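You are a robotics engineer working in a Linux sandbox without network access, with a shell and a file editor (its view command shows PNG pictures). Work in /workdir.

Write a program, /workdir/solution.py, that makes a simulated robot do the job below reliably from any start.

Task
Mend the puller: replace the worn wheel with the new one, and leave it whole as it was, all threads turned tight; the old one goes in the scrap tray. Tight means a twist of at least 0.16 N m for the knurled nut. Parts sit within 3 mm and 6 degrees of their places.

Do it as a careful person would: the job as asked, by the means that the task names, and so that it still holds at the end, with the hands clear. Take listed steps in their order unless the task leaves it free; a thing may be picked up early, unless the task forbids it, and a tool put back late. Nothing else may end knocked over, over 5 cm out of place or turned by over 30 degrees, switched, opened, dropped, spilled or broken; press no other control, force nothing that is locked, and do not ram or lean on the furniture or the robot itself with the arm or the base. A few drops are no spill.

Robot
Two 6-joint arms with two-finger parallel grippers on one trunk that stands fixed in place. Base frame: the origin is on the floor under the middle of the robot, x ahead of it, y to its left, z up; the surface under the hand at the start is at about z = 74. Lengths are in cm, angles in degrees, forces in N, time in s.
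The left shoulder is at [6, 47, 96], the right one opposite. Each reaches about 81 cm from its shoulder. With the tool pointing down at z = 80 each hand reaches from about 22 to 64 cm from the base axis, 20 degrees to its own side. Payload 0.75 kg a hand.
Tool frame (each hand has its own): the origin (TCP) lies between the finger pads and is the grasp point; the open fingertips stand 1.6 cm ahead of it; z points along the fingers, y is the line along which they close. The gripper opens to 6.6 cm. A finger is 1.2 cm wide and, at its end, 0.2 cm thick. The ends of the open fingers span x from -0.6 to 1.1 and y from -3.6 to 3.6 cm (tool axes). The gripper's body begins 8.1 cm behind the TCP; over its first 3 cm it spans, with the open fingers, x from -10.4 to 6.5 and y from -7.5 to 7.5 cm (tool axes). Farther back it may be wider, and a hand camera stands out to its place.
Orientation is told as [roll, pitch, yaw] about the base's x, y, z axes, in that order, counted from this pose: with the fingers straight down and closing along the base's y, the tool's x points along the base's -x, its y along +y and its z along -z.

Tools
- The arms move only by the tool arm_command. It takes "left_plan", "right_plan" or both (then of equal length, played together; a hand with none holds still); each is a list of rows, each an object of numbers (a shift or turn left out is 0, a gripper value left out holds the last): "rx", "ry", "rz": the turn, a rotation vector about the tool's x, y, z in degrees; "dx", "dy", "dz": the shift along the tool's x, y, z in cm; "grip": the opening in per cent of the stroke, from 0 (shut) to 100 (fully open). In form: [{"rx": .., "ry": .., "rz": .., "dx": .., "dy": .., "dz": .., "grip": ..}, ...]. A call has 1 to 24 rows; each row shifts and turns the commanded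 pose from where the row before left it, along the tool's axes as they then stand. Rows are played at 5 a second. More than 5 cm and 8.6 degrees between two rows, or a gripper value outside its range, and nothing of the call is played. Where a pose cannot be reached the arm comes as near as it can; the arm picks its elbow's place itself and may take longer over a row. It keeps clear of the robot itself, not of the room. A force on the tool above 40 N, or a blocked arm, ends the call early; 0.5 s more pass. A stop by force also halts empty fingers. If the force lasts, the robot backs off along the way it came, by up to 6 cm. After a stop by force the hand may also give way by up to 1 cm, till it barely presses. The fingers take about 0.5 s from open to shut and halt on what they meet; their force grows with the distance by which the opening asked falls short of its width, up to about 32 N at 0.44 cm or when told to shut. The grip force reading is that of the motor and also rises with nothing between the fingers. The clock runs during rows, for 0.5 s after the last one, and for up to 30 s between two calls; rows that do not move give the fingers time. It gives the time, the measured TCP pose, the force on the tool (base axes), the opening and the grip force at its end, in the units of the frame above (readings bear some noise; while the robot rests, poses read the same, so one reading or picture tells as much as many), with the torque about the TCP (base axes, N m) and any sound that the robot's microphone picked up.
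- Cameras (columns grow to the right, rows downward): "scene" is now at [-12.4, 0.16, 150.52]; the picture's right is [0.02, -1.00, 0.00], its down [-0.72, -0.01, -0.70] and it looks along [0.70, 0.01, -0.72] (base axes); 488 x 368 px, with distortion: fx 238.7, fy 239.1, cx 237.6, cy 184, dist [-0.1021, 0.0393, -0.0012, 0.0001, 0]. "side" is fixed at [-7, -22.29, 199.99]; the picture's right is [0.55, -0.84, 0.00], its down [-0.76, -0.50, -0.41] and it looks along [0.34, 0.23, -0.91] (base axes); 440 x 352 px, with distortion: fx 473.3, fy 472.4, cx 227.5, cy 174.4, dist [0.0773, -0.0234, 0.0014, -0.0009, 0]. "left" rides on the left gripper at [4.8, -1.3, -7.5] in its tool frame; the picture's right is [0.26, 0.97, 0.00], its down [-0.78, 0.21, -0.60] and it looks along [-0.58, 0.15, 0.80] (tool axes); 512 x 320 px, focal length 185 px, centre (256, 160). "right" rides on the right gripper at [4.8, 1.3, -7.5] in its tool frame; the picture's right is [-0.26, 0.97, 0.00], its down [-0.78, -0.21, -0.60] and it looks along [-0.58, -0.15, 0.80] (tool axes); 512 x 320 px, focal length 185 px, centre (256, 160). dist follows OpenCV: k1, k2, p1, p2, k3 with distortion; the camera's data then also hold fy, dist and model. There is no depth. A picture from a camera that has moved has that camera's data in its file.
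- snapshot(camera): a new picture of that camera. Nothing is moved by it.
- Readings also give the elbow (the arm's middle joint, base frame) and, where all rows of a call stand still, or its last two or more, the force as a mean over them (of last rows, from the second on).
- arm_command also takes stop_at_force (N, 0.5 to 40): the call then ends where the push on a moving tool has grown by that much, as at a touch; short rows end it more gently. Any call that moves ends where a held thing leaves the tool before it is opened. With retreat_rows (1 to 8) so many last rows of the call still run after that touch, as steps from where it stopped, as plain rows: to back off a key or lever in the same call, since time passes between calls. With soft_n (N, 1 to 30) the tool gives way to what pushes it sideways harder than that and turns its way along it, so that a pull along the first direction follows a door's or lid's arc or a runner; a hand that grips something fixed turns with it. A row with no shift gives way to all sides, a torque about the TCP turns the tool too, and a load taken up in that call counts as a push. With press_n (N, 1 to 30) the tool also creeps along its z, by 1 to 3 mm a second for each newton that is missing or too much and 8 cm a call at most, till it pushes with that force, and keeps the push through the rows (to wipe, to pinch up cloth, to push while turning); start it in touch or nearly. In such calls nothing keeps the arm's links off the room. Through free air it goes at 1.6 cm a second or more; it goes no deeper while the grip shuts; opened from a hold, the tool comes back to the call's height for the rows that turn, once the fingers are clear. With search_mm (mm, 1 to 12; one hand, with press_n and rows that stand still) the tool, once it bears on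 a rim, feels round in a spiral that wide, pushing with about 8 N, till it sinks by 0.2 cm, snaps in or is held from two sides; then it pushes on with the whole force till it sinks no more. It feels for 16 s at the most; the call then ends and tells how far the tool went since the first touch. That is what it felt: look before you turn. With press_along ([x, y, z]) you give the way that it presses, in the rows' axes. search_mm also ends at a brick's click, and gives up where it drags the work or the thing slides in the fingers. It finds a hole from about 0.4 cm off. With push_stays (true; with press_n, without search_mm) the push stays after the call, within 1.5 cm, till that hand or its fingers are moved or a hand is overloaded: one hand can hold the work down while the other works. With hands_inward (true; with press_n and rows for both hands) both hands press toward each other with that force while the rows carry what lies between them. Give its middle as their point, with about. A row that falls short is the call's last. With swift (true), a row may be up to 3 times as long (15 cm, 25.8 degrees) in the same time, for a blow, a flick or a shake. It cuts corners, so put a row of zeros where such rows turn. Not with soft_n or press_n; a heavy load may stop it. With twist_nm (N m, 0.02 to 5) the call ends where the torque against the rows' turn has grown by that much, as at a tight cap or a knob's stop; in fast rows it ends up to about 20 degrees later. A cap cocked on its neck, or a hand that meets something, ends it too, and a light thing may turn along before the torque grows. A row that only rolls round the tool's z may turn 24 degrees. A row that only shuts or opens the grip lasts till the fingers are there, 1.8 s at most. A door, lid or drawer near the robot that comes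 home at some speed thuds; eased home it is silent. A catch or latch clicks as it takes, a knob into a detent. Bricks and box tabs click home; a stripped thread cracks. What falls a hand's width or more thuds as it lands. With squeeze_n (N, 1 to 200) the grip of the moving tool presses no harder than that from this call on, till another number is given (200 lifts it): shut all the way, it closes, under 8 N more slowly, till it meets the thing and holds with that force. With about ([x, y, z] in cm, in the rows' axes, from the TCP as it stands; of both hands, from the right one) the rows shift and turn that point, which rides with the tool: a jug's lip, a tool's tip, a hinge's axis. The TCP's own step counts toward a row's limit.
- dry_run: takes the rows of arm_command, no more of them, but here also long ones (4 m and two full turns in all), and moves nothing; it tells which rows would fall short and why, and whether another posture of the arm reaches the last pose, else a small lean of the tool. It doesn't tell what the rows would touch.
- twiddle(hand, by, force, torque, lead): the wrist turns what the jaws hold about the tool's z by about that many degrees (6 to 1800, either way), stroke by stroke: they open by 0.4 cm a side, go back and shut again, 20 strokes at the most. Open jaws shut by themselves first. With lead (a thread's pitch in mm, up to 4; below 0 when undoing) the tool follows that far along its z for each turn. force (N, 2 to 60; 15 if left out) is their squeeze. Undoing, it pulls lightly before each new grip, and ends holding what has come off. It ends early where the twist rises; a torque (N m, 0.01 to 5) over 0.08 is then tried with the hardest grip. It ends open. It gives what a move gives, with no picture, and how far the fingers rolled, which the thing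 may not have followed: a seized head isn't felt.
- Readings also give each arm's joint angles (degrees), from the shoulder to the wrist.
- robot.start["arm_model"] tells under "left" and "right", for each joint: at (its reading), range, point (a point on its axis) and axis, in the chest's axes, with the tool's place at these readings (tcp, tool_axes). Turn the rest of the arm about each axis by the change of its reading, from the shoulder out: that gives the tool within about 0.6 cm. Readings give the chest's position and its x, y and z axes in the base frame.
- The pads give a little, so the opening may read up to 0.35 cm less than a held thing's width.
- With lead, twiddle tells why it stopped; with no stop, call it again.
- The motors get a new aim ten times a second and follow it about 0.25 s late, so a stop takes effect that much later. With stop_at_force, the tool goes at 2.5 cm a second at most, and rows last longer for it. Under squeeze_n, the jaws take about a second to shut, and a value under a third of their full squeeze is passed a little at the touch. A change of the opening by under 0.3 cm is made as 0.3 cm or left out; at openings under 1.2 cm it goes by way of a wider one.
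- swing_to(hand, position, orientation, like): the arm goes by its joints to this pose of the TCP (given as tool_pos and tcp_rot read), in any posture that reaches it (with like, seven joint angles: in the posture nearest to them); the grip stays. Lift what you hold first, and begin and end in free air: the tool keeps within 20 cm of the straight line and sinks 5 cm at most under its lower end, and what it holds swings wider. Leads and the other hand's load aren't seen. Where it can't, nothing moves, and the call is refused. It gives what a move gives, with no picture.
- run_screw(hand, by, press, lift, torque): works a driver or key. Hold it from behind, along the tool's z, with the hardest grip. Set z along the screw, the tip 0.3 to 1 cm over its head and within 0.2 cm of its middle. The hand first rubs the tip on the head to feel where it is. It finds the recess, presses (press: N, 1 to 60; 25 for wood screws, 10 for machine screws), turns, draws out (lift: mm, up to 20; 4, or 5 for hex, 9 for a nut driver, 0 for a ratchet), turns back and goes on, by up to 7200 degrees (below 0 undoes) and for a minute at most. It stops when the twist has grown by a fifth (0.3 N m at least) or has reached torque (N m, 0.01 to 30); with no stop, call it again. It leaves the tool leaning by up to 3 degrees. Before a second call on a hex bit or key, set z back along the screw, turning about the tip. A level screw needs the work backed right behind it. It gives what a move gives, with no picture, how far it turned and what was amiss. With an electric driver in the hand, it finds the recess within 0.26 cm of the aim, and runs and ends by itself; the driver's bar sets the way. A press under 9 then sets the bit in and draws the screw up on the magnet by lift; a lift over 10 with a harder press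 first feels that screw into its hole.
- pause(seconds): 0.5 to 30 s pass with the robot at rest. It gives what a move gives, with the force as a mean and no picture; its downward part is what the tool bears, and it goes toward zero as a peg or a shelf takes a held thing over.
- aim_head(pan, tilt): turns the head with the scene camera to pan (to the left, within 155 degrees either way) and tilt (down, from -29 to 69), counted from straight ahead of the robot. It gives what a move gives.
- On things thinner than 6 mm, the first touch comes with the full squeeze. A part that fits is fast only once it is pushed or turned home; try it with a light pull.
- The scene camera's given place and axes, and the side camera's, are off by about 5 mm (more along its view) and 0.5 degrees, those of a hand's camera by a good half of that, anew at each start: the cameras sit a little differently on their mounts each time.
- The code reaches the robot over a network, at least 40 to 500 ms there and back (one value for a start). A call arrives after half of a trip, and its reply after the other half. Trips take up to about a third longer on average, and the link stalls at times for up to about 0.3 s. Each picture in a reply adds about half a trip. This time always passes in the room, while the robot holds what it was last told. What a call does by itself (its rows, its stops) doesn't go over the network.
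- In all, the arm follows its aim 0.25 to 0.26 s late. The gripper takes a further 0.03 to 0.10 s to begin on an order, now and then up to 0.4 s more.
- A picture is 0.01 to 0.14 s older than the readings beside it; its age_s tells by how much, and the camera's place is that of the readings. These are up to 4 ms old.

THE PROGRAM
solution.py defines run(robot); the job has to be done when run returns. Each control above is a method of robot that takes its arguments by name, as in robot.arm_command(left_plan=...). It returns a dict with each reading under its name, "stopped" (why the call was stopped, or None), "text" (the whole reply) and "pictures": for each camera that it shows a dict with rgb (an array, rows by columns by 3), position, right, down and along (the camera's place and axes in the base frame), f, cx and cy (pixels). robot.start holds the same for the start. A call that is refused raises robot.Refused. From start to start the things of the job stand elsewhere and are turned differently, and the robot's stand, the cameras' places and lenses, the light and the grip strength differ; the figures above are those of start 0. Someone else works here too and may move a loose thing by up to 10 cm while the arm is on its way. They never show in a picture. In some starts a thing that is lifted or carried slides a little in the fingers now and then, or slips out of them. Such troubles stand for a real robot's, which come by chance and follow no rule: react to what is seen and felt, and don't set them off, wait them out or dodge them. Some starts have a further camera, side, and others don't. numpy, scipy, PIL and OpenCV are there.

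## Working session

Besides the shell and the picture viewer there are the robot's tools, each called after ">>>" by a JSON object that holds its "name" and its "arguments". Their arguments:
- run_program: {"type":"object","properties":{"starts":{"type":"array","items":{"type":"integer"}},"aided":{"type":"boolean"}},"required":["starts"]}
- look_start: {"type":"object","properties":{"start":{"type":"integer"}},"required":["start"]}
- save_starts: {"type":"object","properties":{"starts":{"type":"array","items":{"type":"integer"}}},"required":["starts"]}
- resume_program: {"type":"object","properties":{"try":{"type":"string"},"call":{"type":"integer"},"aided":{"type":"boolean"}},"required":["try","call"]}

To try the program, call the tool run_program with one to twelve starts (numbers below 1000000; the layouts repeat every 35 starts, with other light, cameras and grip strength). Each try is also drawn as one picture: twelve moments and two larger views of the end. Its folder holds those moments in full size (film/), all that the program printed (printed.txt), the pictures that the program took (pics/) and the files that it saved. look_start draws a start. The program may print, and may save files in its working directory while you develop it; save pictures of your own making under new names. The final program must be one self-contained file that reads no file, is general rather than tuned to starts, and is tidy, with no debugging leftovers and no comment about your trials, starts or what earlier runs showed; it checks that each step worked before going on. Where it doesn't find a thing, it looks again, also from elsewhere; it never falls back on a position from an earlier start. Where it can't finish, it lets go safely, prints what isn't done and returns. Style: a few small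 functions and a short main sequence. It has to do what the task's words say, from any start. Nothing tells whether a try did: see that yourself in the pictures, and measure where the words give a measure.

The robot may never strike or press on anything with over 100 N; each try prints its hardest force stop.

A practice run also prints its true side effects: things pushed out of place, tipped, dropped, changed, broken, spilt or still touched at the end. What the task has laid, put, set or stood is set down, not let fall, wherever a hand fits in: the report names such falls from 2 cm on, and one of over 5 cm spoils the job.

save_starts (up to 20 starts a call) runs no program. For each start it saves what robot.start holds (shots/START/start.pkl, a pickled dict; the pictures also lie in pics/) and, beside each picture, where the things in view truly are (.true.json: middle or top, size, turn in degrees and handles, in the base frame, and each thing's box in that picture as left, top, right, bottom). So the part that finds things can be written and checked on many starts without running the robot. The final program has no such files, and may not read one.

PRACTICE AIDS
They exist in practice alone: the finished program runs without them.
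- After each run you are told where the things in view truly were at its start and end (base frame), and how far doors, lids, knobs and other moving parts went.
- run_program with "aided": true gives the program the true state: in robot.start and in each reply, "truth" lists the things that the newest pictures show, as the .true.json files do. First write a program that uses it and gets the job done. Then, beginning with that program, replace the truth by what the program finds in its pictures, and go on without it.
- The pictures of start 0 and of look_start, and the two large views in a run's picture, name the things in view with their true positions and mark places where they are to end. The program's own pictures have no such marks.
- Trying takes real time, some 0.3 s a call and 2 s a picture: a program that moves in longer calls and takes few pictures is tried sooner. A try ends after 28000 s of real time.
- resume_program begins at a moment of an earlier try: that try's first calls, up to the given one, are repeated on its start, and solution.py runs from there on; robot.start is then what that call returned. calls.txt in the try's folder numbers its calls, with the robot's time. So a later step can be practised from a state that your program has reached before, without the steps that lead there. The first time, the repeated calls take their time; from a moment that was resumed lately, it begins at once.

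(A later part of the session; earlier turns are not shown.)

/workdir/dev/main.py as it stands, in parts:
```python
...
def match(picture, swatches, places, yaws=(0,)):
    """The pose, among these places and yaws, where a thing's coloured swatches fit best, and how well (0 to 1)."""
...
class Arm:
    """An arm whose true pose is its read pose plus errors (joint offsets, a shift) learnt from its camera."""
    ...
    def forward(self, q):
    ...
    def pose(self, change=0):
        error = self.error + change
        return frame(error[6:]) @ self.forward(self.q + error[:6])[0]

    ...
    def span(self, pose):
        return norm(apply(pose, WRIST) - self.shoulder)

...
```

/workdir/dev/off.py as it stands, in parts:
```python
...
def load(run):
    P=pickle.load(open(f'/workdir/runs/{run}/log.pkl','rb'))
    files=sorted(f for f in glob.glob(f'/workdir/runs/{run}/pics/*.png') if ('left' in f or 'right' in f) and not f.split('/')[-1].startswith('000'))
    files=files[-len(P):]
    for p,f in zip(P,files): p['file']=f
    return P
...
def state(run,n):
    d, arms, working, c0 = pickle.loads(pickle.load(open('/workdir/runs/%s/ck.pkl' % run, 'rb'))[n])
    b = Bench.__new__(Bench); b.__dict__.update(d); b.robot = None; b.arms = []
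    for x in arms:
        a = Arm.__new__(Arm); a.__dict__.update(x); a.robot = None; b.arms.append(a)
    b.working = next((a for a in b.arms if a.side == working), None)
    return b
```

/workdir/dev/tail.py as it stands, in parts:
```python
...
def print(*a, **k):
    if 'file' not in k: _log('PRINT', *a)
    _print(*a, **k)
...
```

>>> {"name": "run_program", "arguments": {"starts": [70,71,72,73,74,75,76,77,78,79,80,102], "aided": true}}

```text
start 70: the program ran to its end; ended at 568 s after 340 calls; force stops 0; side effects: none; picture: runs/045_start70/film.png
truly, at the start (base frame, cm): wheel middle [35.4, 16.2, 75.1], turned 81.0 degrees; wheel middle [38.5, 0.5, 83.1], turned -90.0 degrees; toothed pulley middle [38.5, 0.5, 85.2], turned -90.0 degrees; knurled nut middle [38.5, 0.5, 87.3], turned -90.0 degrees; worn wheel middle [38.5, 0.5, 78.5], turned -90.0 degrees; scrap tray top [39.5, -14.7, 74.4], turned -90.0 degrees; binding thread cone middle [28.5, -29.2, 82.4], turned -40.0 degrees; binding thread cone middle [41.0, -29.2, 82.4], turned 10.0 degrees; scrap tray middle [39.5, -14.7, 75.5], turned -90.0 degrees; binding thread cone middle [53.5, -29.2, 82.4], turned -90.0 degrees; square post middle [50.0, -39.7, 86.6], turned -90.0 degrees; square post middle [56.0, -39.7, 86.6], turned -90.0 degrees; puller leaflet middle [64.8, 1.5, 87.3], turned -92.0 degrees; post holder middle [53.0, -39.7, 75.6], turned 0.0 degrees
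truly, at the end (base frame, cm): wheel middle [38.5, 0.5, 78.5], turned 102.0 degrees; spacer sleeve middle [38.5, 0.5, 80.8], turned 2.0 degrees; wheel middle [38.5, 0.5, 83.1], turned -89.0 degrees; toothed pulley middle [38.5, 0.5, 85.2], turned -54.0 degrees; knurled nut middle [38.5, 0.5, 87.3], turned 81.0 degrees; worn wheel middle [39.8, -14.5, 75.5], turned -137.0 degrees; scrap tray top [39.7, -14.6, 74.4], turned -90.0 degrees; binding thread cone middle [28.5, -29.2, 82.4], turned -40.0 degrees; binding thread cone middle [41.0, -29.2, 82.4], turned 10.0 degrees; square post middle [50.0, -39.7, 86.6], turned -90.0 degrees; square post middle [56.0, -39.7, 86.6], turned -90.0 degrees; binding thread cone middle [53.5, -29.2, 82.4], turned -90.0 degrees; scrap tray middle [39.7, -14.6, 75.5], turned -90.0 degrees; thread guide bar middle [27.0, -58.2, 75.8], turned -90.0 degrees; bar rest middle [27.0, -58.2, 74.7], turned -90.0 degrees; post holder middle [53.0, -39.7, 75.6], turned 0.0 degrees
Setback: the pulley slipped out of the fingers.
The puller is mended and the worn wheel lies in the scrap tray.

start 71: the program ran to its end; ended at 690 s after 328 calls; force stops 0; side effects: none; picture: runs/045_start71/film.png
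truly, at the start (base frame, cm): wheel middle [39.4, 18.4, 75.1], turned -142.0 degrees; spacer sleeve middle [43.5, 5.5, 80.8], turned -90.0 degrees; wheel middle [43.5, 5.5, 83.1], turned -90.0 degrees; toothed pulley middle [43.5, 5.5, 85.2], turned -90.0 degrees; knurled nut middle [43.5, 5.5, 87.3], turned -90.0 degrees; worn wheel middle [43.5, 5.5, 78.5], turned -90.0 degrees; scrap tray top [44.5, -9.7, 74.4], turned -90.0 degrees; binding thread cone middle [33.5, -24.2, 82.4], turned -40.0 degrees; binding thread cone middle [46.0, -24.2, 82.4], turned 10.0 degrees; scrap tray middle [44.5, -9.7, 75.5], turned -90.0 degrees; door lever middle [76.4, 46.1, 102.1], turned to -0.0 degrees (shut 0.0, open 40.0); puller leaflet middle [71.9, 3.6, 87.3], turned -89.0 degrees; binding thread cone middle [58.5, -24.2, 82.4], turned -90.0 degrees
truly, at the end (base frame, cm): wheel middle [43.5, 5.5, 78.5], turned -114.0 degrees; spacer sleeve middle [43.5, 5.5, 80.8], turned -93.0 degrees; wheel middle [43.5, 5.5, 83.1], turned -52.0 degrees; toothed pulley middle [43.5, 5.5, 85.2], turned -99.0 degrees; knurled nut middle [43.5, 5.5, 87.4], turned 144.0 degrees; worn wheel middle [44.9, -9.4, 75.5], turned -125.0 degrees; scrap tray top [44.6, -9.6, 74.4], turned -90.0 degrees; binding thread cone middle [33.5, -24.2, 82.4], turned -40.0 degrees; binding thread cone middle [46.0, -24.2, 82.4], turned 10.0 degrees; square post middle [55.0, -34.7, 86.6], turned -90.0 degrees; thread guide bar middle [32.0, -53.2, 75.8], turned -90.0 degrees; square post middle [61.0, -34.7, 86.6], turned -90.0 degrees; bar rest middle [32.0, -53.2, 74.7], turned -90.0 degrees; binding thread cone middle [58.5, -24.2, 82.4], turned -90.0 degrees; thread stand foot middle [45.0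, -53.2, 79.7], turned -90.0 degrees
truly, parts that move: door lever turns from 0 (shut) to 40 (open) degrees: -0 at the start, -0 to -0 on the way, -0 at the end
Setback: the wheel slipped out of the fingers.
Setback: the wheel is not where it was.
The puller is mended and the worn wheel lies in the scrap tray.

start 72: the program ran to its end; ended at 547 s after 324 calls; force stops 0; side effects: none; picture: runs/045_start72/film.png
truly, at the start (base frame, cm): wheel middle [30.4, 16.0, 75.1], turned -19.0 degrees; spacer sleeve middle [38.5, 0.5, 80.8], turned -90.0 degrees; wheel middle [38.5, 0.5, 83.1], turned -90.0 degrees; toothed pulley middle [38.5, 0.5, 85.2], turned -90.0 degrees; knurled nut middle [38.5, 0.5, 87.3], turned -90.0 degrees; worn wheel middle [38.5, 0.5, 78.5], turned -90.0 degrees; scrap tray top [39.5, -14.7, 74.4], turned -90.0 degrees; binding thread cone middle [41.0, -29.2, 82.4], turned 10.0 degrees; binding thread cone middle [28.5, -29.2, 82.4], turned -40.0 degrees; binding thread cone middle [53.5, -29.2, 82.4], turned -90.0 degrees; scrap tray middle [39.5, -14.7, 75.5], turned -90.0 degrees; square post middle [50.0, -39.7, 86.6], turned -90.0 degrees; square post middle [56.0, -39.7, 86.6], turned -90.0 degrees; puller leaflet middle [61.0, -0.1, 87.3], turned -98.0 degrees; post holder middle [53.0, -39.7, 75.6], turned 0.0 degrees; cone holder middle [52.0, -49.2, 75.7], turned -90.0 degrees
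truly, at the end (base frame, cm): wheel middle [38.5, 0.5, 78.5], turned -62.0 degrees; spacer sleeve middle [38.5, 0.5, 80.8], turned -111.0 degrees; wheel middle [38.5, 0.5, 83.1], turned -81.0 degrees; toothed pulley middle [38.5, 0.5, 85.2], turned -99.0 degrees; knurled nut middle [38.5, 0.5, 87.4], turned 162.0 degrees; worn wheel middle [39.9, -14.2, 75.5], turned -115.0 degrees; scrap tray top [39.6, -14.5, 74.4], turned -90.0 degrees; binding thread cone middle [28.5, -29.2, 82.4], turned -40.0 degrees; binding thread cone middle [41.0, -29.2, 82.4], turned 10.0 degrees; square post middle [50.0, -39.7, 86.6], turned -90.0 degrees; square post middle [56.0, -39.7, 86.6], turned -90.0 degrees; binding thread cone middle [53.5, -29.2, 82.4], turned -90.0 degrees; thread guide bar middle [27.0, -58.2, 75.8], turned -90.0 degrees; scrap tray middle [39.6, -14.5, 75.5], turned -90.0 degrees; bar rest middle [27.0, -58.2, 74.7], turned -90.0 degrees; post holder middle [53.0, -39.7, 75.6], turned 0.0 degrees
truly, parts that move: door lever turns from 0 (shut) to 40 (open) degrees: -0 at the start, -0 to -0 on the way, -0 at the end
Setback: the sleeve is not where it was.
The puller is mended and the worn wheel lies in the scrap tray.

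start 73: the program ran to its end; ended at 590 s after 340 calls; force stops 0; side effects: none; picture: runs/045_start73/film.png
truly, at the start (base frame, cm): wheel middle [37.0, 18.6, 75.1], turned 126.0 degrees; wheel middle [38.5, 0.5, 83.1], turned -90.0 degrees; toothed pulley middle [38.5, 0.5, 85.2], turned -90.0 degrees; knurled nut middle [38.5, 0.5, 87.3], turned -90.0 degrees; worn wheel middle [38.5, 0.5, 78.5], turned -90.0 degrees; scrap tray top [39.5, -14.7, 74.4], turned -90.0 degrees; binding thread cone middle [28.5, -29.2, 82.4], turned -40.0 degrees; binding thread cone middle [41.0, -29.2, 82.4], turned 10.0 degrees; scrap tray middle [39.5, -14.7, 75.5], turned -90.0 degrees; puller leaflet middle [61.3, 1.2, 87.3], turned -85.0 degrees; binding thread cone middle [53.5, -29.2, 82.4], turned -90.0 degrees
truly, at the end (base frame, cm): wheel middle [38.5, 0.5, 78.5], turned -156.0 degrees; spacer sleeve middle [38.5, 0.6, 80.8], turned -79.0 degrees; wheel middle [38.5, 0.5, 83.1], turned -75.0 degrees; toothed pulley middle [38.5, 0.5, 85.2], turned -94.0 degrees; knurled nut middle [38.5, 0.5, 87.4], turned 69.0 degrees; worn wheel middle [39.8, -14.5, 75.5], turned -178.0 degrees; scrap tray top [39.7, -14.6, 74.4], turned -90.0 degrees; binding thread cone middle [28.5, -29.2, 82.4], turned -40.0 degrees; binding thread cone middle [41.0, -29.2, 82.4], turned 10.0 degrees; square post middle [50.0, -39.7, 86.6], turned -90.0 degrees; square post middle [56.0, -39.7, 86.6], turned -90.0 degrees; binding thread cone middle [53.5, -29.2, 82.4], turned -90.0 degrees; scrap tray middle [39.7, -14.6, 75.5], turned -90.0 degrees; thread guide bar middle [27.0, -58.2, 75.8], turned -90.0 degrees; bar rest middle [27.0, -58.2, 74.7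], turned -90.0 degrees; post holder middle [53.0, -39.7, 75.6], turned 0.0 degrees
truly, parts that move: door lever turns from 0 (shut) to 40 (open) degrees: -0 at the start, -0 to -0 on the way, -0 at the end
Setback: the sleeve is not where it was.
The puller is mended and the worn wheel lies in the scrap tray.

start 74: the program ran to its end; ended at 564 s after 315 calls; force stops 0; side effects: none; picture: runs/045_start74/film.png
truly, at the start (base frame, cm): wheel middle [45.2, 6.8, 75.1], turned 50.0 degrees; wheel middle [43.5, -9.5, 83.1], turned -90.0 degrees; toothed pulley middle [43.5, -9.5, 85.2], turned -90.0 degrees; knurled nut middle [43.5, -9.5, 87.3], turned -90.0 degrees; worn wheel middle [43.5, -9.5, 78.5], turned -90.0 degrees; scrap tray top [44.5, -24.7, 74.4], turned -90.0 degrees; binding thread cone middle [33.5, -39.2, 82.4], turned -40.0 degrees; binding thread cone middle [46.0, -39.2, 82.4], turned 10.0 degrees; scrap tray middle [44.5, -24.7, 75.5], turned -90.0 degrees
truly, at the end (base frame, cm): wheel middle [43.5, -9.5, 78.5], turned -4.0 degrees; spacer sleeve middle [43.5, -9.5, 80.8], turned -79.0 degrees; wheel middle [43.5, -9.5, 83.1], turned -91.0 degrees; toothed pulley middle [43.5, -9.5, 85.2], turned -91.0 degrees; knurled nut middle [43.5, -9.5, 87.4], turned 57.0 degrees; worn wheel middle [44.9, -24.6, 75.5], turned -117.0 degrees; scrap tray top [44.7, -24.6, 74.4], turned -90.0 degrees; binding thread cone middle [33.5, -39.2, 82.4], turned -40.0 degrees; binding thread cone middle [46.0, -39.2, 82.4], turned 10.0 degrees; scrap tray middle [44.7, -24.6, 75.5], turned -90.0 degrees; square post middle [55.0, -49.7, 86.6], turned -90.0 degrees; binding thread cone middle [58.5, -39.2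, 82.4], turned -90.0 degrees
The puller is mended and the worn wheel lies in the scrap tray.

start 75: the program ran to its end; ended at 576 s after 331 calls; force stops 0; side effects: none; picture: runs/045_start75/film.png
truly, at the start (base frame, cm): wheel middle [42.4, -6.5, 75.1], turned 75.0 degrees; wheel middle [43.5, 5.5, 83.1], turned -90.0 degrees; toothed pulley middle [43.5, 5.5, 85.2], turned -90.0 degrees; knurled nut middle [43.5, 5.5, 87.3], turned -90.0 degrees; worn wheel middle [43.5, 5.5, 78.5], turned -90.0 degrees; scrap tray top [34.8, 20.8, 74.4], turned -173.0 degrees; binding thread cone middle [33.5, -24.2, 82.4], turned -40.0 degrees; binding thread cone middle [46.0, -24.2, 82.4], turned 10.0 degrees; scrap tray middle [34.8, 20.8, 75.5], turned -173.0 degrees; binding thread cone middle [58.5, -24.2, 82.4], turned -90.0 degrees; square post middle [55.0, -34.7, 86.6], turned -90.0 degrees; square post middle [61.0, -34.7, 86.6], turned -90.0 degrees; puller leaflet middle [68.8, 6.6, 87.3], turned -91.0 degrees; post holder middle [58.0, -34.7, 75.6], turned 0.0 degrees
truly, at the end (base frame, cm): wheel middle [43.5, 5.5, 78.5], turned 111.0 degrees; spacer sleeve middle [43.5, 5.5, 80.8], turned -81.0 degrees; wheel middle [43.5, 5.5, 83.1], turned -115.0 degrees; toothed pulley middle [43.5, 5.5, 85.2], turned -72.0 degrees; knurled nut middle [43.5, 5.5, 87.3], turned -145.0 degrees; worn wheel middle [33.6, 20.3, 75.5], turned -113.0 degrees; scrap tray top [34.8, 20.8, 74.4], turned -172.0 degrees; binding thread cone middle [33.5, -24.2, 82.4], turned -40.0 degrees; binding thread cone middle [46.0, -24.2, 82.4], turned 10.0 degrees; square post middle [55.0, -34.7, 86.6], turned -90.0 degrees; scrap tray middle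 [34.8, 20.8, 75.5], turned -172.0 degrees; thread guide bar middle [32.0, -53.2, 75.8], turned -90.0 degrees; square post middle [61.0, -34.7, 86.6], turned -90.0 degrees; bar rest middle [32.0, -53.2, 74.7], turned -90.0 degrees; binding thread cone middle [58.5, -24.2, 82.4], turned -90.0 degrees; thread stand foot middle [45.0, -53.2, 79.7], turned -90.0 degrees
truly, parts that move: door lever turns from 0 (shut) to 40 (open) degrees: -0 at the start, -0 to -0 on the way, -0 at the end
Setback: the pulley is not where it was.
The puller is mended and the worn wheel lies in the scrap tray.

start 76: the program ran to its end; ended at 501 s after 305 calls; force stops 0; side effects: none; picture: runs/045_start76/film.png
truly, at the start (base frame, cm): wheel middle [36.1, 16.1, 75.1], turned -113.0 degrees; wheel middle [48.5, 10.5, 83.1], turned -90.0 degrees; toothed pulley middle [48.5, 10.5, 85.2], turned -90.0 degrees; knurled nut middle [48.5, 10.5, 87.3], turned -90.0 degrees; worn wheel middle [48.5, 10.5, 78.5], turned -90.0 degrees; scrap tray top [49.5, -4.7, 74.4], turned -90.0 degrees; binding thread cone middle [38.5, -19.2, 82.4], turned -40.0 degrees; binding thread cone middle [51.0, -19.2, 82.4], turned 10.0 degrees; scrap tray middle [49.5, -4.7, 75.5], turned -90.0 degrees; binding thread cone middle [63.5, -19.2, 82.4], turned -90.0 degrees; square post middle [60.0, -29.7, 86.6], turned -90.0 degrees; square post middle [66.0, -29.7, 86.6], turned -90.0 degrees
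truly, at the end (base frame, cm): wheel middle [48.5, 10.5, 78.5], turned -81.0 degrees; wheel middle [48.5, 10.5, 83.1], turned -120.0 degrees; toothed pulley middle [48.5, 10.5, 85.2], turned -91.0 degrees; knurled nut middle [48.5, 10.5, 87.4], turned 128.0 degrees; worn wheel middle [49.5, -4.4, 75.5], turned -50.0 degrees; scrap tray top [49.4, -4.5, 74.4], turned -89.0 degrees; binding thread cone middle [38.5, -19.2, 82.4], turned -40.0 degrees; thread guide bar middle [37.0, -48.2, 75.8], turned -90.0 degrees; binding thread cone middle [51.0, -19.2, 82.4], turned 10.0 degrees; bar rest middle [37.0, -48.2, 74.7], turned -90.0 degrees; square post middle [60.0, -29.7, 86.6], turned -90.0 degrees; thread stand foot middle [50.0, -48.2, 79.7], turned -90.0 degrees
truly, parts that move: door lever turns from 0 (shut) to 40 (open) degrees: -0 at the start, -0 to -0 on the way, -0 at the end
The puller is mended and the worn wheel lies in the scrap tray.

start 77: the program ran to its end; ended at 550 s after 333 calls; force stops 0; side effects: none; picture: runs/045_start77/film.png
truly, at the start (base frame, cm): wheel middle [37.9, 14.4, 75.1], turned -30.0 degrees; wheel middle [38.5, 0.5, 83.1], turned -90.0 degrees; toothed pulley middle [38.5, 0.5, 85.2], turned -90.0 degrees; knurled nut middle [38.5, 0.5, 87.3], turned -90.0 degrees; worn wheel middle [38.5, 0.5, 78.5], turned -90.0 degrees; scrap tray top [39.5, -14.7, 74.4], turned -90.0 degrees; binding thread cone middle [28.5, -29.2, 82.4], turned -40.0 degrees; binding thread cone middle [41.0, -29.2, 82.4], turned 10.0 degrees; scrap tray middle [39.5, -14.7, 75.5], turned -90.0 degrees; binding thread cone middle [53.5, -29.2, 82.4], turned -90.0 degrees; square post middle [50.0, -39.7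, 86.6], turned -90.0 degrees; square post middle [56.0, -39.7, 86.6], turned -90.0 degrees; puller leaflet middle [65.6, -0.3, 87.3], turned -85.0 degrees; post holder middle [53.0, -39.7, 75.6], turned 0.0 degrees
truly, at the end (base frame, cm): wheel middle [38.5, 0.5, 78.5], turned -26.0 degrees; spacer sleeve middle [38.5, 0.5, 80.8], turned -105.0 degrees; wheel middle [38.5, 0.5, 83.1], turned -107.0 degrees; toothed pulley middle [38.5, 0.5, 85.2], turned -62.0 degrees; knurled nut middle [38.5, 0.5, 87.4], turned 104.0 degrees; worn wheel middle [39.8, -14.7, 75.5], turned -114.0 degrees; scrap tray top [39.5, -14.7, 74.4], turned -90.0 degrees; binding thread cone middle [28.5, -29.2, 82.4], turned -40.0 degrees; binding thread cone middle [41.0, -29.2, 82.4], turned 10.0 degrees; square post middle [50.0, -39.7, 86.6], turned -90.0 degrees; square post middle [56.0, -39.7, 86.6], turned -90.0 degrees; binding thread cone middle [53.5, -29.2, 82.4], turned -90.0 degrees; thread guide bar middle [27.0, -58.2, 75.8], turned -90.0 degrees; scrap tray middle [39.5, -14.7, 75.5], turned -90.0 degrees; bar rest middle [27.0, -58.2, 74.7], turned -90.0 degrees; post holder middle [53.0, -39.7, 75.6], turned 0.0 degrees
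truly, parts that move: door lever turns from 0 (shut) to 40 (open) degrees: -0 at the start, -0 to -0 on the way, -0 at the end
Setback: the pulley slipped out of the fingers.
The puller is mended and the worn wheel lies in the scrap tray.

start 78: the program ran to its end; ended at 557 s after 338 calls; force stops 0; side effects: none; picture: runs/045_start78/film.png
truly, at the start (base frame, cm): wheel middle [45.7, 12.6, 75.1], turned 56.0 degrees; wheel middle [38.5, 0.5, 83.1], turned -90.0 degrees; toothed pulley middle [38.5, 0.5, 85.2], turned -90.0 degrees; knurled nut middle [38.5, 0.5, 87.3], turned -90.0 degrees; worn wheel middle [38.5, 0.5, 78.5], turned -90.0 degrees; scrap tray top [39.5, -14.7, 74.4], turned -90.0 degrees; binding thread cone middle [28.5, -29.2, 82.4], turned -40.0 degrees; binding thread cone middle [41.0, -29.2, 82.4], turned 10.0 degrees; scrap tray middle [39.5, -14.7, 75.5], turned -90.0 degrees; binding thread cone middle [53.5, -29.2, 82.4], turned -90.0 degrees; square post middle [50.0, -39.7, 86.6], turned -90.0 degrees; square post middle [56.0, -39.7, 86.6], turned -90.0 degrees; puller leaflet middle [67.5, -1.1, 87.3], turned -92.0 degrees; post holder middle [53.0, -39.7, 75.6], turned 0.0 degrees
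truly, at the end (base frame, cm): wheel middle [38.5, 0.5, 78.5], turned 57.0 degrees; spacer sleeve middle [38.5, 0.5, 80.8], turned -105.0 degrees; wheel middle [38.5, 0.5, 83.1], turned -87.0 degrees; toothed pulley middle [38.5, 0.5, 85.2], turned -73.0 degrees; knurled nut middle [38.5, 0.5, 87.4], turned 3.0 degrees; worn wheel middle [40.2, -15.0, 75.5], turned -180.0 degrees; scrap tray top [39.7, -14.5, 74.4], turned -90.0 degrees; binding thread cone middle [28.5, -29.2, 82.4], turned -40.0 degrees; binding thread cone middle [41.0, -29.2, 82.4], turned 10.0 degrees; square post middle [50.0, -39.7, 86.6], turned -90.0 degrees; square post middle [56.0, -39.7, 86.6], turned -90.0 degrees; binding thread cone middle [53.5, -29.2, 82.4], turned -90.0 degrees; scrap tray middle [39.7, -14.5, 75.5], turned -90.0 degrees; thread guide bar middle [27.0, -58.2, 75.8], turned -90.0 degrees; bar rest middle [27.0, -58.2, 74.7], turned -90.0 degrees; post holder middle [53.0, -39.7, 75.6], turned 0.0 degrees
truly, parts that move: door lever turns from 0 (shut) to 40 (open) degrees: -0 at the start, -0 to -0 on the way, -0 at the end
Setback: the nut is not where it was.
The puller is mended and the worn wheel lies in the scrap tray.

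start 79: the program ran to its end; ended at 859 s after 414 calls; force stops 0; side effects: none; picture: runs/045_start79/film.png
truly, at the start (base frame, cm): wheel middle [31.9, 17.9, 75.1], turned -58.0 degrees; wheel middle [43.5, 5.5, 83.1], turned -90.0 degrees; toothed pulley middle [43.5, 5.5, 85.2], turned -90.0 degrees; knurled nut middle [43.5, 5.5, 87.3], turned -90.0 degrees; worn wheel middle [43.5, 5.5, 78.5], turned -90.0 degrees; scrap tray top [44.5, -9.7, 74.4], turned -90.0 degrees; binding thread cone middle [33.5, -24.2, 82.4], turned -40.0 degrees; binding thread cone middle [46.0, -24.2, 82.4], turned 10.0 degrees; scrap tray middle [44.5, -9.7, 75.5], turned -90.0 degrees; door lever middle [76.4, 46.2, 102.1], turned to -0.0 degrees (shut 0.0, open 40.0); puller leaflet middle [69.2, 4.1, 87.3], turned -95.0 degrees; binding thread cone middle [58.5, -24.2, 82.4], turned -90.0 degrees
truly, at the end (base frame, cm): wheel middle [43.5, 5.6, 78.5], turned 35.0 degrees; spacer sleeve middle [43.5, 5.5, 80.8], turned -67.0 degrees; wheel middle [43.5, 5.5, 83.1], turned -90.0 degrees; toothed pulley middle [43.5, 5.6, 85.2], turned -9.0 degrees; knurled nut middle [43.5, 5.5, 87.4], turned 129.0 degrees; worn wheel middle [44.4, -9.4, 75.5], turned -123.0 degrees; scrap tray top [44.6, -9.6, 74.4], turned -90.0 degrees; binding thread cone middle [33.5, -24.2, 82.4], turned -40.0 degrees; binding thread cone middle [46.0, -24.2, 82.4], turned 10.0 degrees; square post middle [55.0, -34.7, 86.6], turned -90.0 degrees; thread guide bar middle [32.0, -53.2, 75.8], turned -90.0 degrees; bar rest middle [32.0, -53.2, 74.7], turned -90.0 degrees; square post middle [61.0, -34.7, 86.6], turned -90.0 degrees; binding thread cone middle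 [58.5, -24.2, 82.4], turned -90.0 degrees; thread stand foot middle [45.0, -53.2, 79.7], turned -90.0 degrees
truly, parts that move: door lever turns from 0 (shut) to 40 (open) degrees: -0 at the start, -0 to -0 on the way, -0 at the end
Setback: the pulley slipped out of the fingers.
Setback: the pulley is not where it was.
Setback: the fingers did not close on the pulley.
Setback: the pulley is not where it was.
The puller is mended and the worn wheel lies in the scrap tray.

start 80: the program ran to its end; ended at 583 s after 339 calls; force stops 0; side effects: none; picture: runs/045_start80/film.png
truly, at the start (base frame, cm): wheel middle [28.1, 17.2, 75.1], turned -82.0 degrees; wheel middle [33.9, 27.6, 83.1], turned -45.0 degrees; toothed pulley middle [33.9, 27.6, 85.2], turned -45.0 degrees; knurled nut middle [33.9, 27.6, 87.3], turned -45.0 degrees; worn wheel middle [33.9, 27.6, 78.5], turned -45.0 degrees; scrap tray top [45.4, 17.5, 74.4], turned -45.0 degrees; puller leaflet middle [54.3, 46.2, 87.3], turned -40.0 degrees
truly, at the end (base frame, cm): wheel middle [33.9, 27.6, 78.5], turned 87.0 degrees; spacer sleeve middle [34.0, 27.6, 80.8], turned -46.0 degrees; wheel middle [34.0, 27.6, 83.1], turned -49.0 degrees; toothed pulley middle [33.9, 27.6, 85.2], turned -45.0 degrees; knurled nut middle [33.9, 27.6, 87.3], turned 59.0 degrees; worn wheel middle [44.7, 18.9, 75.5], turned 73.0 degrees; scrap tray top [44.9, 18.1, 74.4], turned -46.0 degrees; puller leaflet middle [54.3, 46.2, 87.3], turned -40.0 degrees; scrap tray middle [44.9, 18.1, 75.5], turned -46.0 degrees
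truly, parts that move: door lever turns from 0 (shut) to 40 (open) degrees: -0 at the start, -0 to -0 on the way, -0 at the end
The puller is mended and the worn wheel lies in the scrap tray.

start 102: the program ran to its end; ended at 644 s after 360 calls; force stops 0; side effects: none; picture: runs/045_start102/film.png
truly, at the start (base frame, cm): wheel middle [38.5, 16.9, 75.1], turned -169.0 degrees; spacer sleeve middle [43.5, 0.5, 80.8], turned -90.0 degrees; wheel middle [43.5, 0.5, 83.1], turned -90.0 degrees; toothed pulley middle [43.5, 0.5, 85.2], turned -90.0 degrees; knurled nut middle [43.5, 0.5, 87.3], turned -90.0 degrees; worn wheel middle [43.5, 0.5, 78.5], turned -90.0 degrees; scrap tray top [44.5, -14.7, 74.4], turned -90.0 degrees; binding thread cone middle [33.5, -29.2, 82.4], turned -40.0 degrees; binding thread cone middle [46.0, -29.2, 82.4], turned 10.0 degrees; scrap tray middle [44.5, -14.7, 75.5], turned -90.0 degrees; binding thread cone middle [58.5, -29.2, 82.4], turned -90.0 degrees; square post middle [55.0, -39.7, 86.6], turned -90.0 degrees; square post middle [61.0, -39.7, 86.6], turned -90.0 degrees
truly, at the end (base frame, cm): wheel middle [43.5, 0.5, 78.5], turned -146.0 degrees; spacer sleeve middle [43.5, 0.5, 80.8], turned -85.0 degrees; wheel middle [43.5, 0.5, 83.1], turned -66.0 degrees; toothed pulley middle [43.5, 0.5, 85.2], turned -24.0 degrees; knurled nut middle [43.5, 0.5, 88.4], turned 134.0 degrees; worn wheel middle [44.9, -14.3, 75.5], turned -111.0 degrees; scrap tray top [44.7, -14.6, 74.4], turned -90.0 degrees; scrap tray middle [44.7, -14.6, 75.5], turned -90.0 degrees; puller leaflet middle [70.9, -1.1, 87.3], turned -87.0 degrees; binding thread cone middle [46.0, -29.2, 82.4],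 turned 10.0 degrees; binding thread cone middle [33.5, -29.2, 82.4], turned -40.0 degrees; binding thread cone middle [58.5, -29.2, 82.4], turned -90.0 degrees
Setback: the stack does not look as it should.
Setback: the nut did not catch the thread.
Setback: the right arm was held up on its way.
Setback: the nut did not catch the thread.
Setback: the nut did not catch the thread.
Setback: the nut did not catch the thread.
Setback: the nut slipped out of the fingers.
Stopped: the nut could not be moved. Not done: install the nut
The hand could not be brought clear: the right arm was held up on its way.
```

```bash
cd /workdir; python3 sm2.py 045 | cut -c1-420; python3 tn.py 045 | cut -c1-120; awk '/== start_nut/{f=1} f' runs/045_start102/log.txt | grep -v "fit_part\|match" | cut -c1-150 | head -90
```

```text
## 045_start70 t 568 F17 tw ['0.45'] 234 put_on: the pulley slipped out of the fingers.
## 045_start71 t 689 F16 tw ['0.36'] 99 lay_down: the wheel slipped out of the fingers. | 204 pick_up: the wheel is not where it was.
## 045_start72 t 547 F17 tw ['0.35'] 176 pick_up: the sleeve is not where it was.
## 045_start73 t 590 F22 tw ['0.34'] 185 pick_up: the sleeve is not where it was.
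## 045_start74 t 564 F19 tw ['0.35'] 
## 045_start75 t 576 F14 tw ['0.39'] 231 pick_up: the pulley is not where it was.
## 045_start76 t 501 F15 tw ['0.32'] 
## 045_start77 t 550 F21 tw ['0.31'] 231 put_on: the pulley slipped out of the fingers.
## 045_start78 t 557 F20 tw ['0.31'] 256 pick_up: the nut is not where it was.
## 045_start79 t 859 F28 tw ['0.32'] 235 put_on: the pulley slipped out of the fingers. | 239 TILT toothed pulley [-3.6   8.    0.55] tilt 166 yaw -1.0 | 247 pick_up: the pulley is not where it was. | 262 pick_up: the fingers did not close on the pulley. | 266 TILT toothed pulley [-3.6   7.3   0.65] tilt 162 yaw -4.0 | 272 pick_up: the pulley is not where it was. | 294 TILT toothed pulley [-2.9  14.4   1.25] tilt 90 
## 045_start80 t 582 F23 tw ['0.43'] 
## 045_start102 t 644 F21 tw [] 65 !! ['right hand out of reach, approached as far as the arm can: row 15 (row 15: the arm is stretched; short by 0 | 259 start_nut: the stack does not look as it should. | 274 !! ['right hand out of reach, approached as far as the arm can: row 8 (row 8: the arm is stretched; short by 0.0 | 274 start_nut: the nut did not catch the thread. | 277 !! ['right hand out of reach, approached 
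045_start70 right0 total 2072 z 12.3 false 1 -2:0.09/0.3 -3:0.11/0.3 -2:0.24/0.0 -2:0.45/0.1
045_start71 left0 total 2034 z 12.4 false 1 2:0.36/0.4
045_start72 left0 total 2036 z 12.4 false 1 3:0.35/0.3
045_start73 right0 total 1985 z 12.4 false 1 1:0.34/0.2
045_start74 right0 total 2004 z 12.4 false 1 1:0.35/0.4
045_start75 left0 total 2005 z 12.3 false 1 0:0.39/0.2
045_start76 left0 total 2013 z 12.4 false 1 2:0.32/0.1
045_start77 left0 total 2048 z 12.4 false 1 2:0.31/0.1
045_start78 left0 total 1996 z 12.4 false 1 -5:0.31/0.4
045_start79 left0 total 2090 z 12.4 false 1 6:0.30/0.1 4:0.21/0.2 3:0.16/0.2 2:0.32/0.3
045_start80 left0 total 1979 z 12.3 false 1 -5:0.15/0.2 2:0.25/0.2 2:0.43/0.1
257  452 == start_nut right  [42.28 -0.23 88.66]
258  454    r move [-2.06 -2.77 19.47] miss [ 0.   -0.25  0.69] 0.8 F [-7.4 -8.2 -3.3] w 3.63
259  454    TRUE knurled nut [-2.  -3.1 18. ] tilt 0 yaw 152.0
259  454    held est [-1.96 -2.87 18.03] load [-0.02 -0.01  2.14]
259  454    fit9 share 0.58 [-0.09  0.06 -1.86 -0.29  1.88  0.62  0.07 -0.04  0.11]
259  454 PRINT Setback: the stack does not look as it should.
259  454 == recover  nut
260  457    r move [-2.06 -3.02 20.17] miss [ 0.01  0.03 -0.01] 0.0 F [-6.3 -8.  -3.4] w 3.63
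261  458    grip 0 3.63 28.5
262  460    r move [-3.77 -4.86 22.54] miss [-0.13  0.21 -0.67] 0.6 F [ 7.4  7.9 -0.3] w 3.63
263  460    TRUE knurled nut [-3.8 -4.7 19.7] tilt 8 yaw 153.0
263  460    held est [-3.78 -4.49 20.01] load [ 0.16 -0.    1.86]
263  460    fit9 share 0.92 [-0.12  0.14  0.09 -0.21  0.06  0.15  0.14  0.    0.  ]
263  460    plan nut -> (8.86,right,4,0,[42.32 -0.17 86.3 ],[42.26 -0.2  88.66])
263  460 == start_nut right  [42.26 -0.2  88.66]
264  463    r move [-2.62 -1.52 19.24] miss [ 0.03 -0.13  0.62] 0.3 F [-3.6 -5.9 -1.1] w 3.63
265  463    TRUE knurled nut [-2.8 -1.6 17.9] tilt 2 yaw 123.0
265  463    held est [-2.71 -1.6  18.01] load [0.19 0.03 1.85]
265  463    fit9 share 0.84 [-0.04  0.1  -0.11  0.09 -0.23  0.03 -0.07 -0.12  0.01]
266  465    r move [ 0.13 -0.03 18.4 ] miss [-0.15 -0.03 -0.42] 1.6 F [-3.9 -5.7 -2.9] w 3.63
267  465    TRUE knurled nut [-0.3  0.  16.1] tilt 2 yaw 123.0
267  465    held est [-0.12  0.02 16.13] load [0.2  0.04 1.84]
267  465    fit9 share 0.90 [ 0.22  0.69 -0.94 -0.12 -0.04  0.27 -0.1  -0.3   0.1 ]
268  466    r move [ 0.13 -0.   17.18] miss [-0.48 -0.78 -1.3 ] 0.5 F [-2.4 -1.9  3.2] w 3.63
269  468    r move [ 0.13 -0.   16.33] miss [-0.18 -0.3  -2.38] 0.4 F [ 0.7  0.6 -2.6] w 3.63
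270  470    r move [ 0.13 -0.   16.33] miss [-0.19 -0.01 -0.03] 2.8 F [ 0.6  1.4 -5.9] w 3.63
271  472    r move [ 0.13 -0.   15.33] miss [-0.12  0.06  1.58] 3.3 F [-5.7 -6.5 -1.3] w 3.63
272  475    push 6 rose -1.09 at [ 0.21  0.2  15.83] F [2.9 3.4 5.1]
273  477    roll 110 [-0.25, 0.12, 0.05] [6.9, 5.6, 10.3] j6 139.2 z 90.23
274  479    !! ['right hand out of reach, approached as far as the arm can: row 8 (row 8: the arm is stretched; short by 0.0 cm and 0.0 degrees)']
274  479    push -7 rose 1.46 at [ 0.   -0.35 17.35] F [ 0.2  0.4 -2.1]
274  479 PRINT Setback: the nut did not catch the thread.
274  479 == recover  nut
275  481    r move [ 0.   -0.35 19.5 ] miss [ 0.01  0.   -0.82] 1.0 F [ 3.   3.5 -4.7] w 3.63
276  482    grip 0 3.63 29.1
277  483    !! ['right hand out of reach, approached as far as the arm can: row 1 (row 1: the arm is stretched; short by 0.8 cm and 1.0 degrees)']
277  483    r move [-3.77 -4.86 22.54] miss [ 3.72  4.46 -3.36] 147.3 F [ 2.3  1.4 -3.5] w 3.63
277  483 PRINT Setback: the right arm was held up on its way.
277  483 == recover  nut
278  484    r move [-0.06 -0.4  19.5 ] miss [-0.16 -0.19  0.4 ] 0.1 F [ 2.2  1.2 -4.6] w 3.63
279  485    grip 0 3.63 29.3
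281  492    r move [-3.77 -4.86 22.54] miss [-0.11  0.02  0.33] 0.9 F [6.6 9.5 0.8] w 3.63
282  492    TRUE knurled nut [-4.  -4.8 20.5] tilt 8 yaw 154.0
282  492    held est [-3.81 -4.62 21.04] load [0.19 0.08 1.83]
282  492    fit9 share 0.91 [ 0.01  0.23 -0.24 -0.05  0.53 -0.03  0.02 -0.03  0.05]
282  492    plan nut -> (8.86,right,4,0,[42.32 -0.17 86.3 ],[42.26 -0.2  88.66])
282  492 == start_nut right  [42.26 -0.2  88.66]
283  495    r move [-2.53 -1.04 19.3 ] miss [ 0.17 -0.01  1.04] 1.0 F [3.1 4.2 0.6] w 3.63
284  495    TRUE knurled nut [-2.4 -0.9 18.3] tilt 1 yaw 123.0
284  495    held est [-2.63 -1.02 18.45] load [0.35 0.13 1.87]
284  495    fit9 share 0.86 [-0.04 -0.03 -0.22  0.07 -0.14  0.07 -0.01  0.02  0.  ]
285  497    r move [ 0.28  0.01 18.48] miss [-0.1  -0.12 -0.51] 3.0 F [-2.6 -4.2 -0.3] w 3.63
286  497    TRUE knurled nut [ 0.  -0.1 15.7] tilt 1 yaw 124.0
286  497    held est [-0.04 -0.04 16.03] load [0.37 0.12 1.91]
286  497    fit9 share 0.86 [ 0.09  0.44 -0.59 -0.09  0.26  0.1  -0.1  -0.13  0.02]
287  499    r move [ 0.26  0.01 17.31] miss [-0.17 -0.15 -0.09] 2.3 F [ 0.7  0.9 -0.1] w 3.63
288  500    r move [ 0.26  0.01 16.46] miss [-0.02  0.05  0.45] 2.8 F [ 1.   1.6 -4.5] w 3.63
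289  502    r move [ 0.26  0.01 16.46] miss [0.43 0.64 2.76] 6.8 F [ 0.6  0.7 -4. ] w 3.63
290  504    r move [ 0.26  0.01 16.46] miss [0.43 0.61 3.95] 7.6 F [ 3.5  4.  -0.5] w 3.63
291  508    r move [ 0.26  0.01 15.46] miss [0.29 0.27 1.3 ] 4.1 F [ 8.4 10.8 -1.8] w 3.63
292  511    push 6 rose -0.55 at [ 0.86  0.72 16.21] F [3.1 4.2 4.5]
293  513    roll 110 [0.15, -0.05, 0.04] [-6.9, -10.5, -2.8] j6 139.7 z 90.23
294  517    push -7 rose 3.73 at [ 0.31 -0.2  19.57] F [ 1.1  1.2 -3.2]
294  517 PRINT Setback: the nut did not catch the thread.
294  517 == recover  nut
295  518    r move [ 0.31 -0.2  19.57] miss [ 0.05  0.04 -0.13] 0.1 F [ 2.5  2.1 -3.5] w 3.63
296  520    grip 0 3.63 28.7
298  527    r move [-3.77 -4.86 22.54] miss [-0.01  0.09  0.31] 0.6 F [ 7.1  8.3 -0.5] w 3.63
299  527    TRUE knurled nut [-3.9 -4.7 20.2] tilt 7 yaw 153.0
299  527    held est [-3.82 -4.65 20.87] load [0.36 0.11 1.94]
299  527    fit9 share 0.90 [ 0.01  0.05  0.04 -0.04  0.21 -0.07  0.02 -0.01  0.01]
299  527    plan nut -> (8.86,right,4,0,[42.32 -0.17 86.3 ],[42.26 -0.2  88.66])
299  527 == start_nut right  [42.26 -0.2  88.66]
300  530    r move [-3.12 -1.17 19.66] miss [ 0.01 -0.21  0.73] 0.6 F [ -8.  -11.   -4.8] w 3.63
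301  530    TRUE knurled nut [-3.  -1.2 18. ] tilt 1 yaw 124.0
301  530    held est [-3.22 -1.34 18.02] load [0.29 0.11 2.34]
301  530    fit9 share 0.86 [-0.06 -0.08 -0.26  0.04 -0.09  0.06  0.    0.01 -0.  ]
302  532    r move [ 0.13 -0.02 18.92] miss [-0.04 -0.27 -0.1 ] 2.4 F [-3.5 -5.1 -1.9] w 3.63
303  532    TRUE knurled nut [ 0.  -0.2 16.2] tilt 1 yaw 123.0
303  532    held est [ 0.03 -0.19 16.45] load [0.29 0.1  2.35]
303  532    fit9 share 0.86 [ 0.11  0.37  0.03 -0.06  0.18  0.26 -0.02 -0.06 -0.03]
304  534    r move [ 0.11 -0.02 17.72] miss [-2.17 -1.13 -3.28] 6.0 F [-1.8  0.1 10.7] w 3.63
305  536    r move [ 0.11 -0.02 16.87] miss [-1.61 -0.9  -2.43] 4.9 F [-2.2  3.3 16.8] w 3.63
306  539    r move [ 0.11 -0.02 16.87] miss [-1.8  -1.68 -3.43] 7.2 F [-2.2  3.5 20.4] w 3.42
307  542    r move [ 0.11 -0.02 16.87] miss [ 1.85 -1.83 -0.35] 3.7 F [12.2 12.5 -0.5] w 3.33
308  545    r move [ 0.11 -0.02 15.87] miss [0.1  0.9  2.82] 5.7 F [10.  12.5 -0.7] w 3.33
309  548    push 6 rose -2.17 at [ 0.63  1.51 16.52] F [-1.4 -1.5 -1.5]
310  550    roll 110 [-0.14, 0.06, -0.02] [1.7, 3.6, 0.0] j6 139.9 z 90.03
311  554    push -7 rose 3.54 at [ 0.14  0.91 18.87] F [ 2.3  2.9 -3.4]
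311  554 PRINT Setback: the nut did not catch the thread.
```

```bash
cd /workdir/dev; cat > t66.py <<'E'
from off import *
for n in list(range(262,276))+list(range(284,293)):
    b=state('045_start102',n); a=b.arms[1]
    print(n,'q',a.q,'sl',a.slack,'span %.1f read %.1f'%(a.span(a.pose()),a.span(a.forward(a.q)[0])),'z %.2f'%(a.pose()[2,3]-74))
    if n in (262,267,286): print('   err',a.error)
print(a.q0,a.points,a.axes,a.shoulder)
E
python3 t66.py; grep -n "out of reach" ../runs/04[2-5]*/log.txt | cut -c1-60
```

```text
262 q [50.84 29.75 67.42  3.06 70.58 -0.54] sl [ 0.12 -0.52  0.36 -0.12 -0.18 -0.09] span 52.9 read 53.4 z 21.86
   err [ 0.98  0.6  -0.23 -2.96  0.44 -0.3  -0.93 -0.3   0.5 ]
263 q [50.84 29.75 67.42  3.06 70.58 -0.54] sl [ 0.12 -0.52  0.36 -0.12 -0.18 -0.09] span 53.0 read 53.4 z 21.68
264 q [51.92 45.75 41.79  3.25 87.77 30.76] sl [ 0.12  0.38  0.36 -0.01 -0.18  0.12] span 57.9 read 58.4 z 19.87
265 q [51.92 45.75 41.79  3.25 87.77 30.76] sl [ 0.12  0.38  0.36 -0.01 -0.18  0.12] span 57.8 read 58.4 z 19.85
266 q [51.03 58.93 20.06  2.85 95.44 29.63] sl [-0.12  0.52 -0.36 -0.12  0.18 -0.12] span 59.7 read 60.4 z 17.98
267 q [51.03 58.93 20.06  2.85 95.44 29.63] sl [-0.12  0.52 -0.36 -0.12  0.18 -0.12] span 59.5 read 60.4 z 17.86
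   err [ 1.04  1.54 -1.19 -3.2   0.24  0.16 -0.96 -0.72  0.62]
268 q [51.31 63.15 15.38  1.21 99.49 29.06] sl [ 0.12  0.52 -0.36 -0.12  0.18 -0.12] span 59.6 read 60.5 z 15.88
269 q [51.34 66.24 12.91  1.3  98.45 29.68] sl [ 0.12  0.52 -0.36 -0.08 -0.18  0.12] span 59.6 read 60.6 z 13.96
270 q [51.55 60.72 19.53  1.21 94.98 29.55] sl [-0.04 -0.52  0.36  0.01 -0.18  0.12] span 59.5 read 60.4 z 16.30
271 q [51.53 61.24 17.32  1.25 96.17 29.84] sl [-0.12  0.52 -0.36  0.1   0.18  0.12] span 59.6 read 60.5 z 16.91
272 q [51.48 59.74 22.43  1.21 92.11 29.88] sl [0. 0. 0. 0. 0. 0.] span 59.4 read 60.3 z 15.83
273 q [ 50.95  59.25  23.31   1.15  91.36 139.24] sl [0. 0. 0. 0. 0. 0.] span 59.3 read 60.3 z 15.88
274 q [ 51.24  61.22  16.49   1.4   97.64 146.79] sl [0. 0. 0. 0. 0. 0.] span 59.6 read 60.5 z 17.35
275 q [ 51.27  62.84  10.64   1.3  100.95 146.92] sl [-0.02  0.52 -0.36  0.07  0.18 -0.12] span 59.6 read 60.6 z 18.68
284 q [52.73 51.25 30.11  1.33 94.84 31.37] sl [ 0.12 -0.31  0.36  0.07 -0.18  0.12] span 59.0 read 59.8 z 20.49
285 q [51.4  61.51 14.91  1.05 97.66 29.28] sl [-0.12  0.52 -0.36 -0.12  0.18 -0.12] span 59.6 read 60.6 z 17.97
286 q [51.4  61.51 14.91  1.05 97.66 29.28] sl [-0.12  0.52 -0.36 -0.12  0.18 -0.12] span 59.5 read 60.6 z 17.84
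   err [ 1.09  2.17 -2.24 -3.27  0.9   0.31 -1.06 -0.86  0.7 ]
287 q [51.39 63.46 12.17  1.07 98.67 29.21] sl [-0.12  0.52 -0.36 -0.12  0.18  0.1 ] span 59.5 read 60.6 z 17.22
288 q [51.38 63.38 12.97  1.12 97.46 29.37] sl [-0.12 -0.52  0.36 -0.12 -0.18  0.12] span 59.5 read 60.6 z 16.92
289 q [51.39 58.42 18.75  1.1  92.69 29.65] sl [-0.12 -0.52  0.36 -0.12 -0.18  0.12] span 59.4 read 60.4 z 19.22
290 q [51.35 58.19 16.97  1.19 93.94 29.89] sl [-0.11  0.06  0.36 -0.12 -0.18 -0.12] span 59.5 read 60.5 z 20.41
291 q [51.29 59.5  21.15  1.11 91.85 29.8 ] sl [-0.04 -0.52  0.36 -0.12 -0.18 -0.08] span 59.3 read 60.4 z 16.76
292 q [51.31 58.3  24.74  1.09 87.86 29.74] sl [0. 0. 0. 0. 0. 0.] span 59.2 read 60.2 z 16.21
[51.07 11.63 79.82  0.22 89.43 50.74] [[  5.99 -47.    91.18]
 [  5.99 -47.    95.99]
 [ 13.46 -37.76 124.17]
 [ 26.02 -22.2  123.67]
 [ 32.3  -14.43 123.41]
 [ 32.17 -14.53 112.94]] [[ 0.    0.    1.  ]
 [-0.78  0.63  0.  ]
 [-0.78  0.63  0.  ]
 [ 0.63  0.78 -0.03]
 [-0.78  0.63  0.  ]
 [-0.01 -0.01 -1.  ]] [  5.99 -47.    95.99]
../runs/045_start102/log.txt:73: 65  142    !! ['right hand 
../runs/045_start102/log.txt:424:274  479    !! ['right hand
../runs/045_start102/log.txt:430:277  483    !! ['right hand
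```

```bash
cd /workdir/dev; cat > t67.py <<'E'
from off import *
import re,os
rows=[]
for d in sorted(glob.glob('/workdir/runs/04[2-5]_*')+glob.glob('/workdir/runs/030_*')):
    if not os.path.exists(d+'/ck.pkl'): continue
    CK=pickle.load(open(d+'/ck.pkl','rb'))
    for l in open(d+'/log.txt'):
        m=re.match(r' *(\d+) +\d+ +(\w) move \[(.*?)\] miss \[(.*?)\]',l)
        if not m or int(m.group(1)) not in CK: continue
        x=pickle.loads(CK[int(m.group(1))])[1]['lr'.index(m.group(2))]
        a=Arm.__new__(Arm); a.__dict__.update(x)
        rows.append((a.span(a.forward(a.q)[0]),a.span(a.pose()),norm(np.array(m.group(4).split(),float)),int(d.split('start')[1])))
R=np.array(rows)
for lo,hi in ((0,50),(50,55),(55,57),(57,58),(58,58.5),(58.5,59),(59,59.3),(59.3,59.6),(59.6,59.9),(59.9,60.2),(60.2,61)):
    k=(R[:,0]>lo)&(R[:,0]<=hi); print(lo,hi,k.sum(),np.percentile(R[k,2],[50,75,90,99]) if k.any() else '', sorted(set(R[k,3].astype(int))) if lo>=59.3 else '')
print('read-est',np.percentile(R[:,0]-R[:,1],[0,1,10,50,90,99,100]))
E
python3 t67.py; grep -n "shoulder\|REACH" main.py
```

```text
0 50 2489 [0.24 0.42 0.63 1.08] 
50 55 2033 [0.23 0.43 0.72 1.23] 
55 57 519 [0.23 0.44 0.7  1.38] 
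57 58 492 [0.22 0.38 0.53 0.85] 
58 58.5 200 [0.26 0.44 0.63 0.93] 
58.5 59 133 [0.24 0.42 0.62 1.06] 
59 59.3 45 [0.27 0.37 0.6  1.13] 
59.3 59.6 19 [0.44 0.55 0.78 1.12] [np.int64(37), np.int64(42), np.int64(58), np.int64(59), np.int64(61), np.int64(67), np.int64(70), np.int64(73), np.int64(77)]
59.6 59.9 22 [0.3  0.66 1.03 2.4 ] [np.int64(58), np.int64(59), np.int64(70), np.int64(72), np.int64(73), np.int64(77), np.int64(102)]
59.9 60.2 10 [0.71 0.98 1.2  1.69] [np.int64(70), np.int64(73), np.int64(80), np.int64(102)]
60.2 61 41 [1.2  2.53 4.02 6.26] [np.int64(59), np.int64(73), np.int64(79), np.int64(102)]
read-est [-1.78 -1.01 -0.67  0.    0.76  1.13  1.4 ]
56:STROKE, REACH = 6.59, 59.6
441:        self.shoulder = self.points[1]
484:        """The tool at a place, its fingers leaning away from the shoulder and its camera on the near side."""
485:        dx, dy = place[:2] - self.shoulder[:2]
489:        return norm(apply(pose, WRIST) - self.shoulder)
493:        axis = np.cross(apply(pose, WRIST) - pose[:3, 3], self.shoulder - pose[:3, 3])
495:        return next((T for T in poses if self.span(T) < REACH + 0.2), pose)
725:    if arm.span(pose) > REACH:
727:    wrist, span = apply(pose, WRIST) - arm.shoulder, arm.span(raised(pose, max(TRAVEL - pose[2, 3], 0)))
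733:    balls = np.vstack([np.c_[apply(pose, HAND[:, :3]), HAND[:, 3]], np.r_[arm.shoulder + wrist - 9 * forearm, 5.5]])
756:    arm, foot = min(bench.arms, key=lambda arm: norm(arm.shoulder - bench.axis)), bench.axis + THREAD_START * UP
757:    return arm, next((lean for lean in range(15) if arm.span(grasp_pose(arm, foot, lean, 0)) < REACH), 15)
779:        cost += np.maximum(norm((bench.spots - nut_hand(bench)[0].shoulder)[:, :2], axis=1) - 52, 0) ** 2
790:    lean = np.clip(3 * (norm((place - arm.shoulder)[:2]) - 57), 12, 35)
1172:        arm = min(bench.arms, key=lambda arm: norm(arm.shoulder - place) - 15 * (arm is bench.working))
```

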